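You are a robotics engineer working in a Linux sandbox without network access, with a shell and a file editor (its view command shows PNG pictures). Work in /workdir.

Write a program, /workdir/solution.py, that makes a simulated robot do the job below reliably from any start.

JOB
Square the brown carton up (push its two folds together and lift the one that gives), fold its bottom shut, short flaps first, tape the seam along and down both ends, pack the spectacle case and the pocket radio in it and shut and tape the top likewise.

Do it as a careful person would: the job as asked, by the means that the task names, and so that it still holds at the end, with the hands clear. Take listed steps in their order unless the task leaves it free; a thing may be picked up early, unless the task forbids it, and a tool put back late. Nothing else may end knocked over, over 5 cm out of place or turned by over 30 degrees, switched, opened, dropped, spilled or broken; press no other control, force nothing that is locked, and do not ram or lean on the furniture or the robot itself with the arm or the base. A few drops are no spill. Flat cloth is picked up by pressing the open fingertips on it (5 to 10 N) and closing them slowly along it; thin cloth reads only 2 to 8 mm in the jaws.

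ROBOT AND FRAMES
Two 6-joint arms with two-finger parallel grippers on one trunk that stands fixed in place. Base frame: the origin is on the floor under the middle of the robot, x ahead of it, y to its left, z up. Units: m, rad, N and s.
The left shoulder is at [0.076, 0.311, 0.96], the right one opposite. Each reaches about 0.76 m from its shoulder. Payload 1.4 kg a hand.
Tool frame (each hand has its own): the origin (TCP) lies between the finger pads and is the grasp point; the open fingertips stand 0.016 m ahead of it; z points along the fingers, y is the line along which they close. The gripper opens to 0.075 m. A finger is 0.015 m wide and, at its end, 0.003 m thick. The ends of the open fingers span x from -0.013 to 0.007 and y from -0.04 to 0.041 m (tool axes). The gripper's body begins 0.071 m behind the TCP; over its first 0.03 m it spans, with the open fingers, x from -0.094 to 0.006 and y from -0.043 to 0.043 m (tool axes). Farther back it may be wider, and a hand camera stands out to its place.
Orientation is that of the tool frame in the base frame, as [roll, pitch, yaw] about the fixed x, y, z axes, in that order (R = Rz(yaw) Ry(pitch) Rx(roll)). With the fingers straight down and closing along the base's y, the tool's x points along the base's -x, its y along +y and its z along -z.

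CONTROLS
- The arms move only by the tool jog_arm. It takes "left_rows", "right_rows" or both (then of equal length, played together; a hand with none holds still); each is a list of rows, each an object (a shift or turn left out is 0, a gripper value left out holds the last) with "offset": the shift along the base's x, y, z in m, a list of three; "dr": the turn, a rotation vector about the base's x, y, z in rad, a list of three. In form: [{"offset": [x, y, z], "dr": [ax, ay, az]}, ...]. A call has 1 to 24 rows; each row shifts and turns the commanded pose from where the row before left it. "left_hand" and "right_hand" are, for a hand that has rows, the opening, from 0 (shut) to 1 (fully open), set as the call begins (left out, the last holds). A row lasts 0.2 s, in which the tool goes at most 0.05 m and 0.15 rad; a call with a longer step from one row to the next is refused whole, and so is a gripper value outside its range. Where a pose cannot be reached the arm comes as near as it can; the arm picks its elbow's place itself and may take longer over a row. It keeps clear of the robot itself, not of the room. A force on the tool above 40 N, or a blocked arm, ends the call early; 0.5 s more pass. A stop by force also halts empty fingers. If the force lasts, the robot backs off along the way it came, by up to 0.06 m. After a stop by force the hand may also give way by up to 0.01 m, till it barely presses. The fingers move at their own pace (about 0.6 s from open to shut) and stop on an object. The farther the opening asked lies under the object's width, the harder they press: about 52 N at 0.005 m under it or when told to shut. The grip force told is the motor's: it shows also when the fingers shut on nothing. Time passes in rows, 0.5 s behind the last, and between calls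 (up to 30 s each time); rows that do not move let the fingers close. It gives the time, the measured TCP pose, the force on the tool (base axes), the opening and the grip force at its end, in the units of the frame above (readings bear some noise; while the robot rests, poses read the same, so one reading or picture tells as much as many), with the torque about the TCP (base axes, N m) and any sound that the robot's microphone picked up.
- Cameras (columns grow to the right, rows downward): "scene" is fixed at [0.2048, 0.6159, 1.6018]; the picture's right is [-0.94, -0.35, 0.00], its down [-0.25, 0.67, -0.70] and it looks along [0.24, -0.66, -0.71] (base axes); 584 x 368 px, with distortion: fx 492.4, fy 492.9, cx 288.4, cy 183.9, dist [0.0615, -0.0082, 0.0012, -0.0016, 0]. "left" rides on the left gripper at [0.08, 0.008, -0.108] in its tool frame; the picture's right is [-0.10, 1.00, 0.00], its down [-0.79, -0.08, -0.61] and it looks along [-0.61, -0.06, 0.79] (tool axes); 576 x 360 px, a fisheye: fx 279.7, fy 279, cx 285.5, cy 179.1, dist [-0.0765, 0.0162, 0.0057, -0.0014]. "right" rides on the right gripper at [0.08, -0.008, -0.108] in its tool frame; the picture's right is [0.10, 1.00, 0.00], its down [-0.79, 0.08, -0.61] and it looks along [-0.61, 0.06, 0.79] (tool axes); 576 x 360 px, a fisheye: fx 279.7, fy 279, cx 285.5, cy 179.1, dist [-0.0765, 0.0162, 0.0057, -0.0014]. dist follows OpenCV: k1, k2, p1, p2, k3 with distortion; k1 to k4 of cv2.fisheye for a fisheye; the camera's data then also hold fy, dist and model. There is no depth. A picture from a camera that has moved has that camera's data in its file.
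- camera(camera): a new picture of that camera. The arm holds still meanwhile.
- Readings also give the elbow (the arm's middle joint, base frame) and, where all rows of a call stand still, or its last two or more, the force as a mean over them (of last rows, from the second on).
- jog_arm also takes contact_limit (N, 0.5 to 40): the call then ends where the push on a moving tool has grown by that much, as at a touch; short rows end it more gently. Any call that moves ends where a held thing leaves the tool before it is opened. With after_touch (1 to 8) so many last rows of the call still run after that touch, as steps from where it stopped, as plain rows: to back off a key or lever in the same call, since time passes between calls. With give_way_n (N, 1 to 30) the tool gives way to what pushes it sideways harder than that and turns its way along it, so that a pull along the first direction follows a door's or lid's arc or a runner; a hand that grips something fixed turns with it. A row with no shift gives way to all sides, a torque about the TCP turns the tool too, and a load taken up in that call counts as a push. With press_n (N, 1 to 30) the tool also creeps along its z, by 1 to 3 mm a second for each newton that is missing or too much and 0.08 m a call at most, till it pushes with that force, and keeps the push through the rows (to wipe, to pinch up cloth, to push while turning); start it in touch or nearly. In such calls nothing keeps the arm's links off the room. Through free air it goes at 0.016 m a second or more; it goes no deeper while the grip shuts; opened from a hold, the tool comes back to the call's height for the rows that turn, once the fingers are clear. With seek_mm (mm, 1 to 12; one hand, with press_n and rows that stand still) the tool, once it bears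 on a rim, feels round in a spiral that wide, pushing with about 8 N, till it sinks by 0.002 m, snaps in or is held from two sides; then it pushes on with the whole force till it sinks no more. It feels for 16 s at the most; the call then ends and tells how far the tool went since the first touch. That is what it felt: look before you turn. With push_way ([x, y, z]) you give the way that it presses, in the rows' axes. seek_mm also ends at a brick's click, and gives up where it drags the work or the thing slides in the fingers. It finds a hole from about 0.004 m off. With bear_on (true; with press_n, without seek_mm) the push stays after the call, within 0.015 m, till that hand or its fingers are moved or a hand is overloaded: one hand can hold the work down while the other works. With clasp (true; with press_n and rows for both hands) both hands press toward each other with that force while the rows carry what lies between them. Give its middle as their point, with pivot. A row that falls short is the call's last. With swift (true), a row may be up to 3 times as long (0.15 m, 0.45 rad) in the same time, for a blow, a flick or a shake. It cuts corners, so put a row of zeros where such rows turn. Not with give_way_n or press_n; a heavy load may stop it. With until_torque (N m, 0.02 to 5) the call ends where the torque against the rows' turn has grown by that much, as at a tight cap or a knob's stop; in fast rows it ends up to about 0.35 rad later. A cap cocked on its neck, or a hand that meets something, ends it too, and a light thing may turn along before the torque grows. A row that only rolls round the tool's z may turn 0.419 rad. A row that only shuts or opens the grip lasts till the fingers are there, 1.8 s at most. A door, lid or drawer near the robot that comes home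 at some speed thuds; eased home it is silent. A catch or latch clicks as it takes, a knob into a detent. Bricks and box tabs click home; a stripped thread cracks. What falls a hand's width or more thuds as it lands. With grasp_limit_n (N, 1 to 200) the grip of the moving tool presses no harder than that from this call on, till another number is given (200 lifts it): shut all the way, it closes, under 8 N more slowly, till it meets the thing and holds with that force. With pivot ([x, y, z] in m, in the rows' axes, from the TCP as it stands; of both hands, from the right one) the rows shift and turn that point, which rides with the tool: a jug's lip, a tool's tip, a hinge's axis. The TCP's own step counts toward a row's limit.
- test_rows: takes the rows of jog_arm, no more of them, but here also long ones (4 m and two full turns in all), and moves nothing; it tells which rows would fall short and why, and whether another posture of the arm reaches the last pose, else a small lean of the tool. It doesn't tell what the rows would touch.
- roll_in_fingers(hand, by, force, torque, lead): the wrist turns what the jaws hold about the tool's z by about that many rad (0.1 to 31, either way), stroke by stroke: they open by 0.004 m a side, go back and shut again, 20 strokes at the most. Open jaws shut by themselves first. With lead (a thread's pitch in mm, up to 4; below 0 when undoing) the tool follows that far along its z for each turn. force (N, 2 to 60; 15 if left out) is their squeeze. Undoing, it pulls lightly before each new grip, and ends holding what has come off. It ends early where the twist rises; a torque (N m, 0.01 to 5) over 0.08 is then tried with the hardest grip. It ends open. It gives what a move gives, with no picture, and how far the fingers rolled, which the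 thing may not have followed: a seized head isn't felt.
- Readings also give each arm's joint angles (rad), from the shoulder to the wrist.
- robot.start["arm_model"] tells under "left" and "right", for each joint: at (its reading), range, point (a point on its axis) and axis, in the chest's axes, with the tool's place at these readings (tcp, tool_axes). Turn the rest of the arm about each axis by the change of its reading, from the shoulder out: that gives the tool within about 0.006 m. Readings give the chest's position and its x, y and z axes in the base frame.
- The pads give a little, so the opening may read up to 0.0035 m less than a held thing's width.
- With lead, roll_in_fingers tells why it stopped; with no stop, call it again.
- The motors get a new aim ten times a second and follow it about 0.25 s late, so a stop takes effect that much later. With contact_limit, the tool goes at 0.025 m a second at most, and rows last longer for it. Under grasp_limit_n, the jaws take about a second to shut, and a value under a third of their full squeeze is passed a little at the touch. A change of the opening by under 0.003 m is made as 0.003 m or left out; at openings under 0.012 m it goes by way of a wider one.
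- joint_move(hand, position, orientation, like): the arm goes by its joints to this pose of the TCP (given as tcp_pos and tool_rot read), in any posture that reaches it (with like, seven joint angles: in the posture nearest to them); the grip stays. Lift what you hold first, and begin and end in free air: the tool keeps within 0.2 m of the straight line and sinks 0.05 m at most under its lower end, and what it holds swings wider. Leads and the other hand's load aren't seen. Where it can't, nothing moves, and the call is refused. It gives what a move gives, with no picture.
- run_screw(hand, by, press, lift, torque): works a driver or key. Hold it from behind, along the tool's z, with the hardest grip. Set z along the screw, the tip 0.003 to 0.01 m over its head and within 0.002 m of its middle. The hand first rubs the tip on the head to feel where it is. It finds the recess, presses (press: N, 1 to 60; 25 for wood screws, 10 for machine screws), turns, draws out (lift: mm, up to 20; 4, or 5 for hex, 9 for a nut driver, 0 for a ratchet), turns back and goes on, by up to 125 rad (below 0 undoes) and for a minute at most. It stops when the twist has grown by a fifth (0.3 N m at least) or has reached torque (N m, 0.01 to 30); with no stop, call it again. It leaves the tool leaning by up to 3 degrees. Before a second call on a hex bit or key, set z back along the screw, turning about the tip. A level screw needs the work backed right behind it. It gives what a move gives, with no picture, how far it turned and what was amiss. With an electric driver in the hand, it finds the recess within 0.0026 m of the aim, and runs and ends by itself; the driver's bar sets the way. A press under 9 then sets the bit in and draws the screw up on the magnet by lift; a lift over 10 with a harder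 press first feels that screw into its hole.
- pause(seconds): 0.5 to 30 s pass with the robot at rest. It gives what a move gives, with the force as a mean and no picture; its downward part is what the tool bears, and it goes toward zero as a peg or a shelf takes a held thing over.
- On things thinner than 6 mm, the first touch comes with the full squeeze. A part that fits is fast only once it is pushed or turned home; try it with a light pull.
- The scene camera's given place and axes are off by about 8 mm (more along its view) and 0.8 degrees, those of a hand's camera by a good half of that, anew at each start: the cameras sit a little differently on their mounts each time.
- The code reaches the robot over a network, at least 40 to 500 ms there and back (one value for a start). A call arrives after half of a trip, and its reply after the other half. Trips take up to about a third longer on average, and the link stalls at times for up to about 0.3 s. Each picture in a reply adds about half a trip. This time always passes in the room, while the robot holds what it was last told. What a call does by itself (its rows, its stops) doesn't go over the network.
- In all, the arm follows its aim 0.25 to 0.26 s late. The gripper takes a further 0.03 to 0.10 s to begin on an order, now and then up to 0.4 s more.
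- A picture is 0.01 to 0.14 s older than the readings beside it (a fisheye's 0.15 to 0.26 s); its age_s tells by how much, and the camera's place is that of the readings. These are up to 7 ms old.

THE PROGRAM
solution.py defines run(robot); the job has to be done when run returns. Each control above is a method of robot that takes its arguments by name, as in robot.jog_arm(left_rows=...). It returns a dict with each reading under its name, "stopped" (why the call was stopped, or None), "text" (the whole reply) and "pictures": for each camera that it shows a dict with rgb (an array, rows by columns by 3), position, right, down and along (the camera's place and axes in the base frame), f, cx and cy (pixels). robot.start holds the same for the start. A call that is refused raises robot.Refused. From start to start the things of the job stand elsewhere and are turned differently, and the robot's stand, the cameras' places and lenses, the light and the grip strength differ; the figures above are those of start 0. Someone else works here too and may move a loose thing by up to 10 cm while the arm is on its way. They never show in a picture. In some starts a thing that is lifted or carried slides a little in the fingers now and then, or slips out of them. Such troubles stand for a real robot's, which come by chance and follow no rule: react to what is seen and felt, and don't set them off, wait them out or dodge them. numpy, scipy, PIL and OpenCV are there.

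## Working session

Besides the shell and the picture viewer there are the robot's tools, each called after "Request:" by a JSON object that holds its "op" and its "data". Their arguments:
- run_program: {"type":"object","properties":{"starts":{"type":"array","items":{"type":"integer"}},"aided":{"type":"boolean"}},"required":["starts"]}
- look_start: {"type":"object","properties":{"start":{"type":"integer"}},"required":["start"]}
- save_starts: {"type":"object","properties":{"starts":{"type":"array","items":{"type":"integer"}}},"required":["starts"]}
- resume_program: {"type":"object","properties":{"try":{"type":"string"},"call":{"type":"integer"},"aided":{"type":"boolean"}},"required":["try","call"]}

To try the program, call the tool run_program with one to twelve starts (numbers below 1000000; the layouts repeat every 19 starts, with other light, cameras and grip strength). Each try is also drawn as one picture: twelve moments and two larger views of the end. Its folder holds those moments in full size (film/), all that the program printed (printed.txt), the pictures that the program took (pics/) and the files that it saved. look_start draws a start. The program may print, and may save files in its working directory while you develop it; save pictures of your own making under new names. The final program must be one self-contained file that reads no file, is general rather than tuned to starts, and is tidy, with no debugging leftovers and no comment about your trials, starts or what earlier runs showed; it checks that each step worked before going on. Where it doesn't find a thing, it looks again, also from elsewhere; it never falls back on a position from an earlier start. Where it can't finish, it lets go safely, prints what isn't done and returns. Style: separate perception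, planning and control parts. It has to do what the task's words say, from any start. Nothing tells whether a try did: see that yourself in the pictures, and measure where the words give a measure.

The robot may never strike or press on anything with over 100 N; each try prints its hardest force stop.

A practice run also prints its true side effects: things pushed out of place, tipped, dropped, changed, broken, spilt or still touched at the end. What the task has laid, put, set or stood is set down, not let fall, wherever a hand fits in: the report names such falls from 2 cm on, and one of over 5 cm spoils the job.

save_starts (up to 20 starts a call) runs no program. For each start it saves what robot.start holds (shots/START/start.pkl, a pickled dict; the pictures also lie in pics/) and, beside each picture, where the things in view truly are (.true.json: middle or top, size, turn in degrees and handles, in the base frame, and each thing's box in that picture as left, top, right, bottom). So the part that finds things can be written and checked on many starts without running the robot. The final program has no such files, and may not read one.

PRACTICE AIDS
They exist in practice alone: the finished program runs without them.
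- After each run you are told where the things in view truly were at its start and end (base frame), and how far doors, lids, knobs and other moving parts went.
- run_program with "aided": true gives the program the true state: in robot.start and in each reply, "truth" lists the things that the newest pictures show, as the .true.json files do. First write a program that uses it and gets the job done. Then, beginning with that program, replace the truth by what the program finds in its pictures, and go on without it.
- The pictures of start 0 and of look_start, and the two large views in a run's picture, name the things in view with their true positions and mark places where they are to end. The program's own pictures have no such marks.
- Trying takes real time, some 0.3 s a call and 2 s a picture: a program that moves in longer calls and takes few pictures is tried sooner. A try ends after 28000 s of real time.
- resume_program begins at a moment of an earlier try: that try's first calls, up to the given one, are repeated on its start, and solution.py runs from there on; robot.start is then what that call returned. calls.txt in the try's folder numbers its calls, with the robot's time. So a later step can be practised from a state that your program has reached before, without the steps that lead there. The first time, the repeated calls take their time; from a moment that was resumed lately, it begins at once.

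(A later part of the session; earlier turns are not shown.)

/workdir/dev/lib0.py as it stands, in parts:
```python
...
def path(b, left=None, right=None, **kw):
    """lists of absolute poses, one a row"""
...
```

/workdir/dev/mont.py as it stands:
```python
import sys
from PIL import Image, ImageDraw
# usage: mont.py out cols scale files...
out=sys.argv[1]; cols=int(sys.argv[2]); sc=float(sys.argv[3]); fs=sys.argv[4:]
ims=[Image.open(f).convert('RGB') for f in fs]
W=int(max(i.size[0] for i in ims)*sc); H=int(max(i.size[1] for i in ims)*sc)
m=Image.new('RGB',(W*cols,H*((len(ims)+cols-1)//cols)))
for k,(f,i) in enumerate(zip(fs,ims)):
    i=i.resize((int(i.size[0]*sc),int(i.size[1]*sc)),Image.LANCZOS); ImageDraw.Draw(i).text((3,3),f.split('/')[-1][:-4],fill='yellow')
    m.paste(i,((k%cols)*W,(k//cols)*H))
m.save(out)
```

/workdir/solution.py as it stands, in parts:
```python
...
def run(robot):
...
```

View /tmp/ends.png

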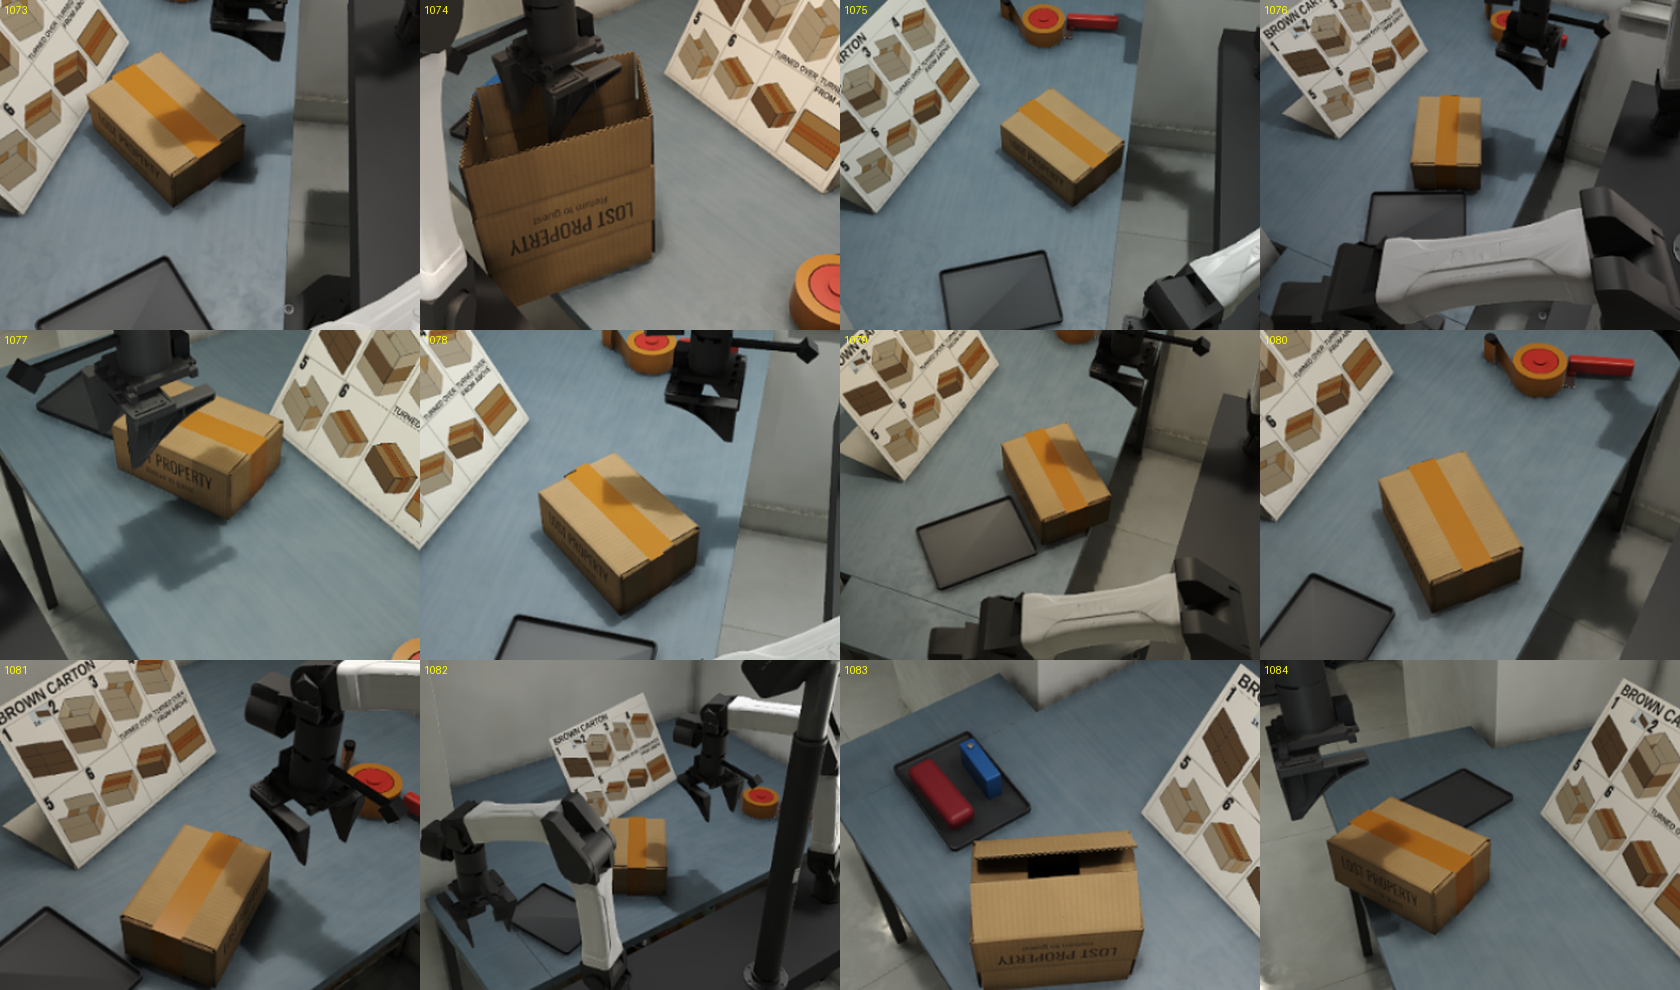

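View /tmp/m.png

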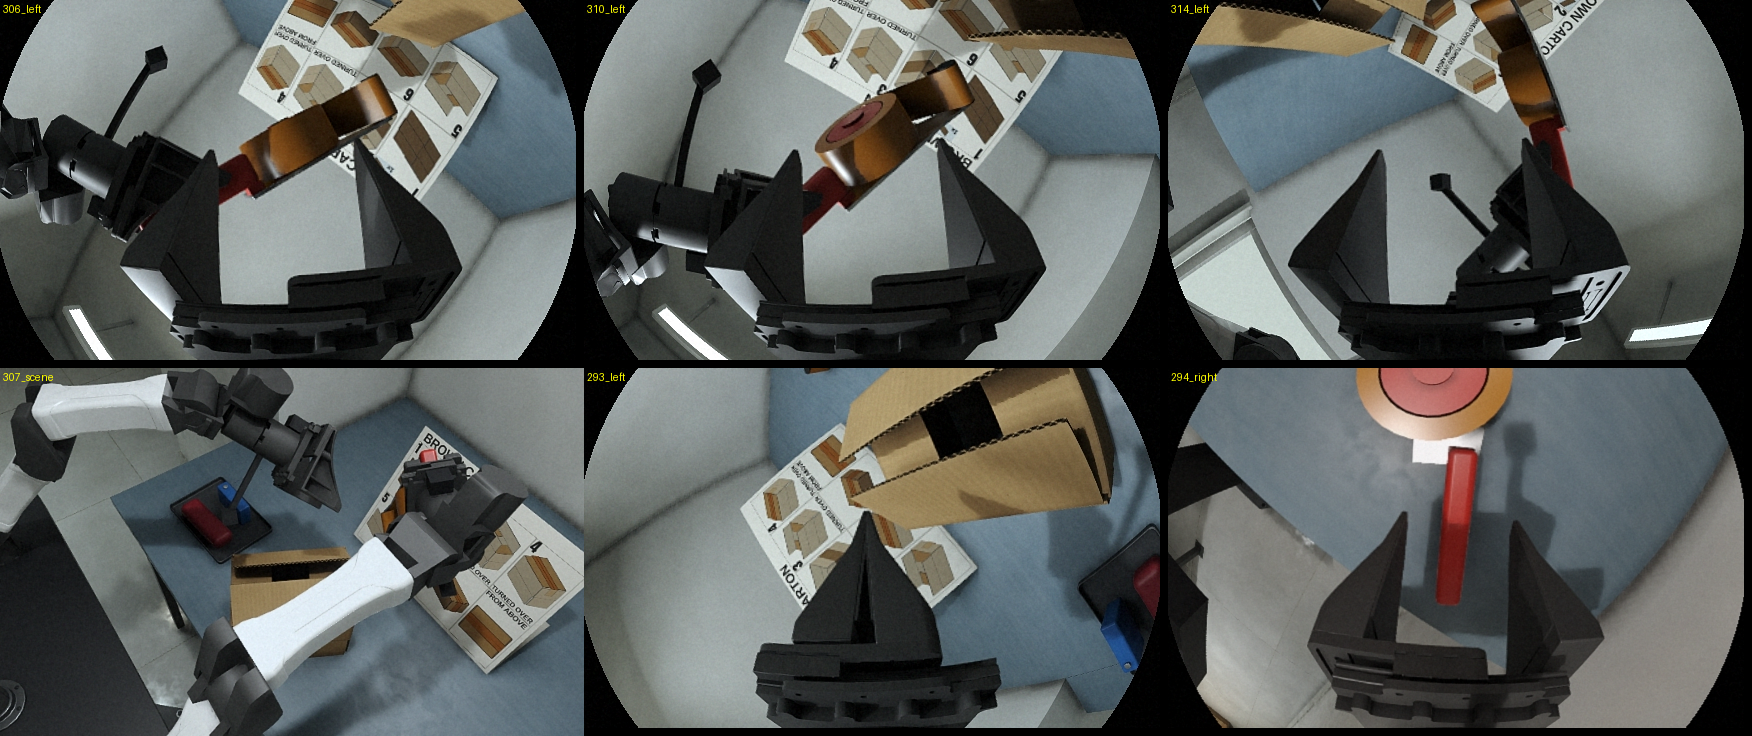

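View /tmp/m2.png

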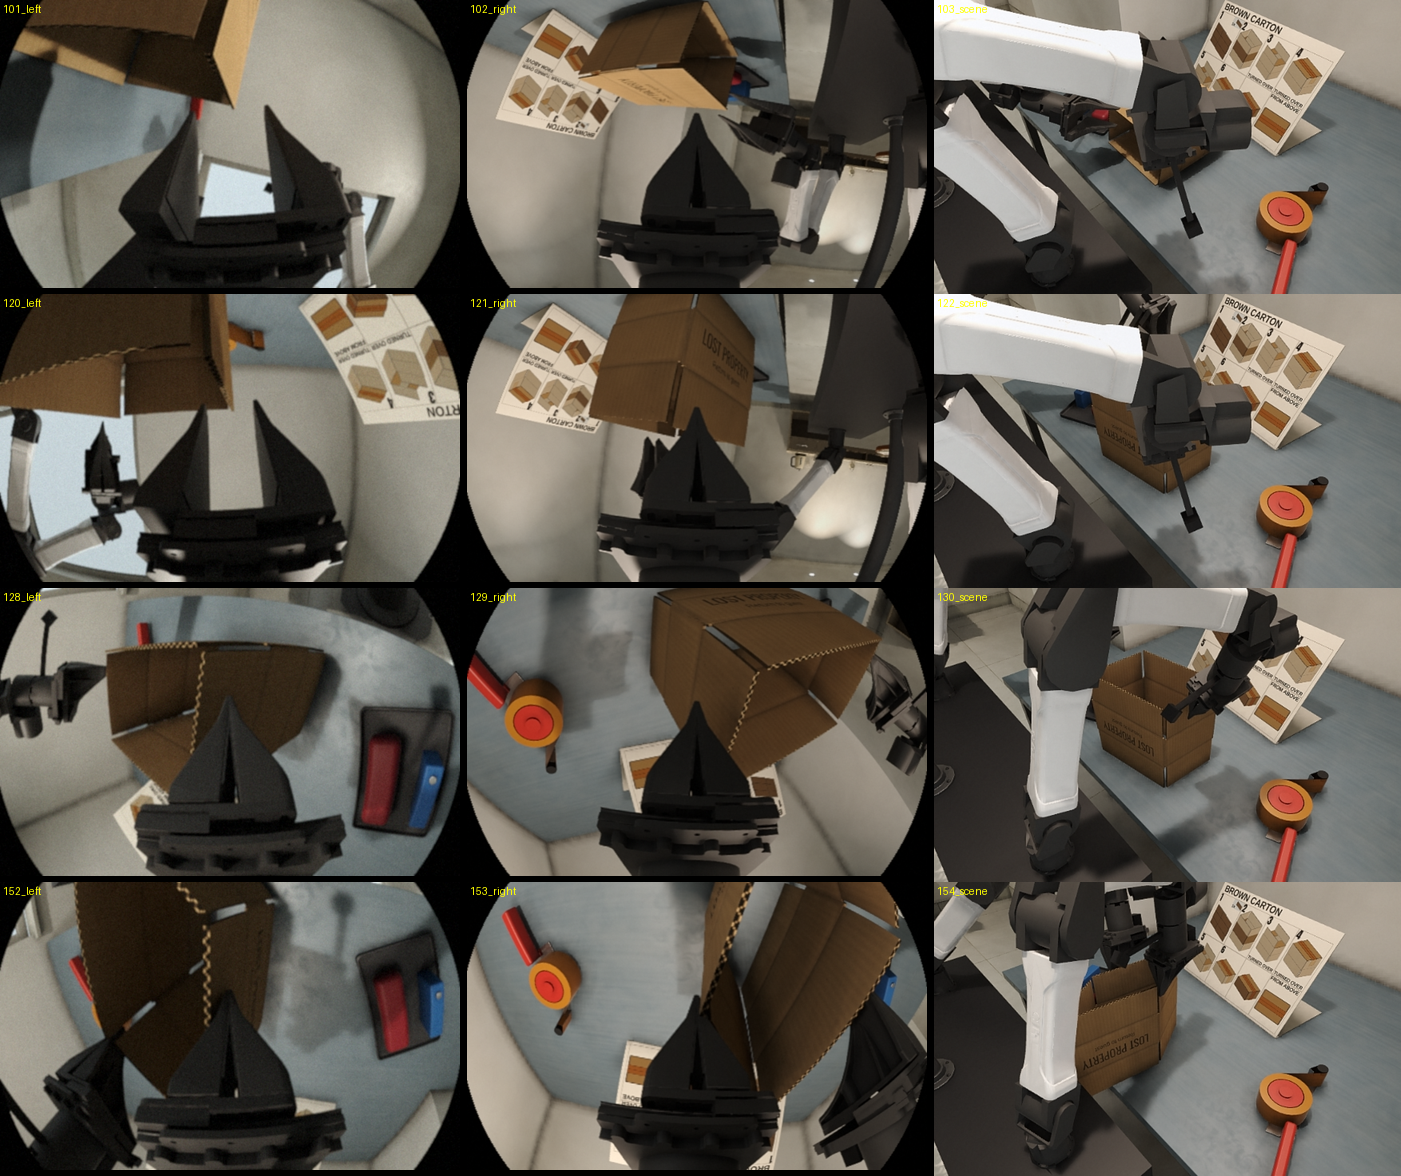

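```bash
cd /workdir; sed -n '/^class Held/,/^class World/p' dev/src/3_things.py
```

```text
class Held:
    """A kind of thing between fingers that close along its y axis. It can slide there, and pivot about that axis."""
    colour, PLAIN, leeway = 'bright', 0.88, (0.01, 0.004, 0.008, 1.5, 10.0, 1.5)

    def __init__(self, kind, centre, axes):
        self.kind, self.centre, self.axes, self.rounding = kind, centre, axes, kind.rounding

    def varied(self, by):
        return Held(self.kind, self.centre + self.axes @ by[:3], self.axes @ turned(np.radians(by[3:])))

    def parts(self):
        return placed(self.kind.own_parts(), self.centre, self.axes)


class World:
```

```bash
cd /workdir; cmp solution.py dev/final_6.py && cmp solution.py runs/159_start1084/solution.py && echo "same file as tested"; for s in 1080 1081; do echo == $s; grep -n -B2 -A3 "joint_move" runs/159_start$s/calls.txt | head -24 | tr '\n' ';'; echo; done
python - <<'EOF'
import re,glob,os,subprocess
files=[]
for s in (1080,1081):
    d=f'runs/159_start{s}'
    calls=[l.split() for l in open(d+'/calls.txt') if l[:1].isdigit()]
    k=[i for i in range(1,len(calls)) if calls[i][-1]=='joint_move' and calls[i-1][-1]=='pause']
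    print(s,[calls[i] for i in k])
    n=int(calls[k[0]][0]); pics=sorted(glob.glob(d+'/pics/*.png'),key=lambda p:int(os.path.basename(p).split('_')[0]))
    num=lambda p:int(os.path.basename(p).split('_')[0])
    files+=[p for p in pics if num(p)<n][-3:]+[p for p in pics if num(p)>n+3][:3]
subprocess.run(['python','dev/mont.py','/tmp/m.png','3','0.7',*files])
EOF
```

```text
same file as tested
== 1080
268-268 492.0 s jog_arm;269-269 493.7 s pause;270:270 494.7 s joint_move;271:271 495.7 s joint_move;272-272 496.7 s jog_arm;273-273 497.9 s pause;274-274 498.2 s camera;
== 1081
454-454 725.3 s jog_arm;455-455 726.9 s pause;456:456 727.7 s joint_move;457:457 728.5 s joint_move;458-458 729.2 s jog_arm;459-459 730.3 s pause;460-460 730.4 s camera;
1080 [['270', '494.7', 's', 'joint_move']]
1081 [['456', '727.7', 's', 'joint_move']]
```

View /tmp/m.png

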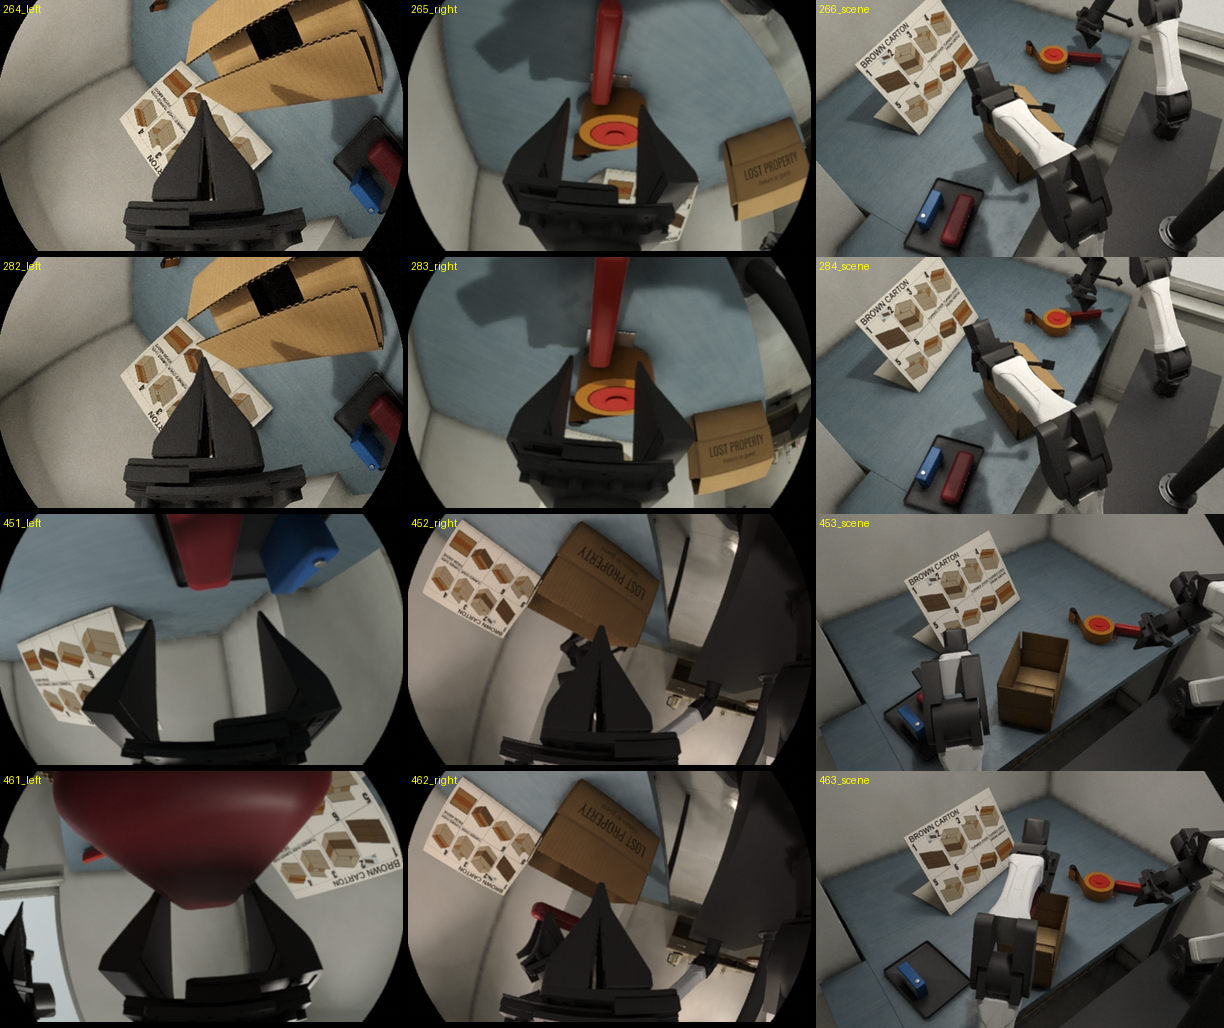

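```bash
cd /workdir; python - <<'EOF'
import glob,os,subprocess
files=[]
for s,n in ((1080,270),(1081,456)):
    d=f'runs/159_start{s}'
    cams=[int(l.split()[0]) for l in open(d+'/calls.txt') if l[:1].isdigit() and l.split()[-1]=='camera']
    num=lambda p:int(os.path.basename(p).split('_')[0])
    pics=[p for p in sorted(glob.glob(d+'/pics/*.png'),key=num) if num(p)>0]
    k=sum(c<n for c in cams); print(s,len(cams),len(pics),k)
    files+=pics[k-3:k+3]
subprocess.run(['python','dev/mont.py','/tmp/m.png','3','0.7',*files])
EOF
```

```text
1080 220 220 75
1081 190 190 113
```

View /tmp/m.png

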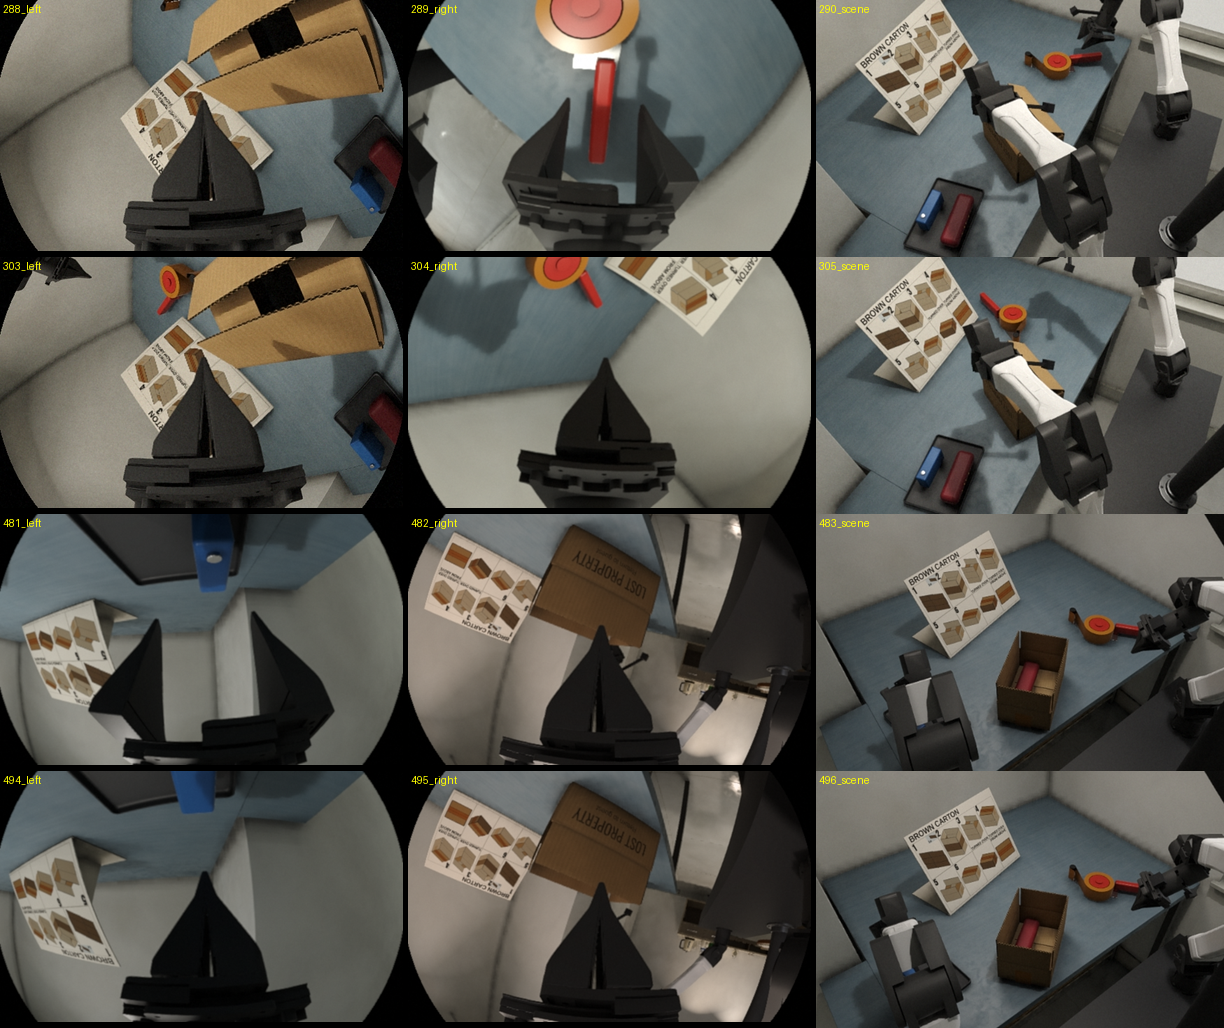

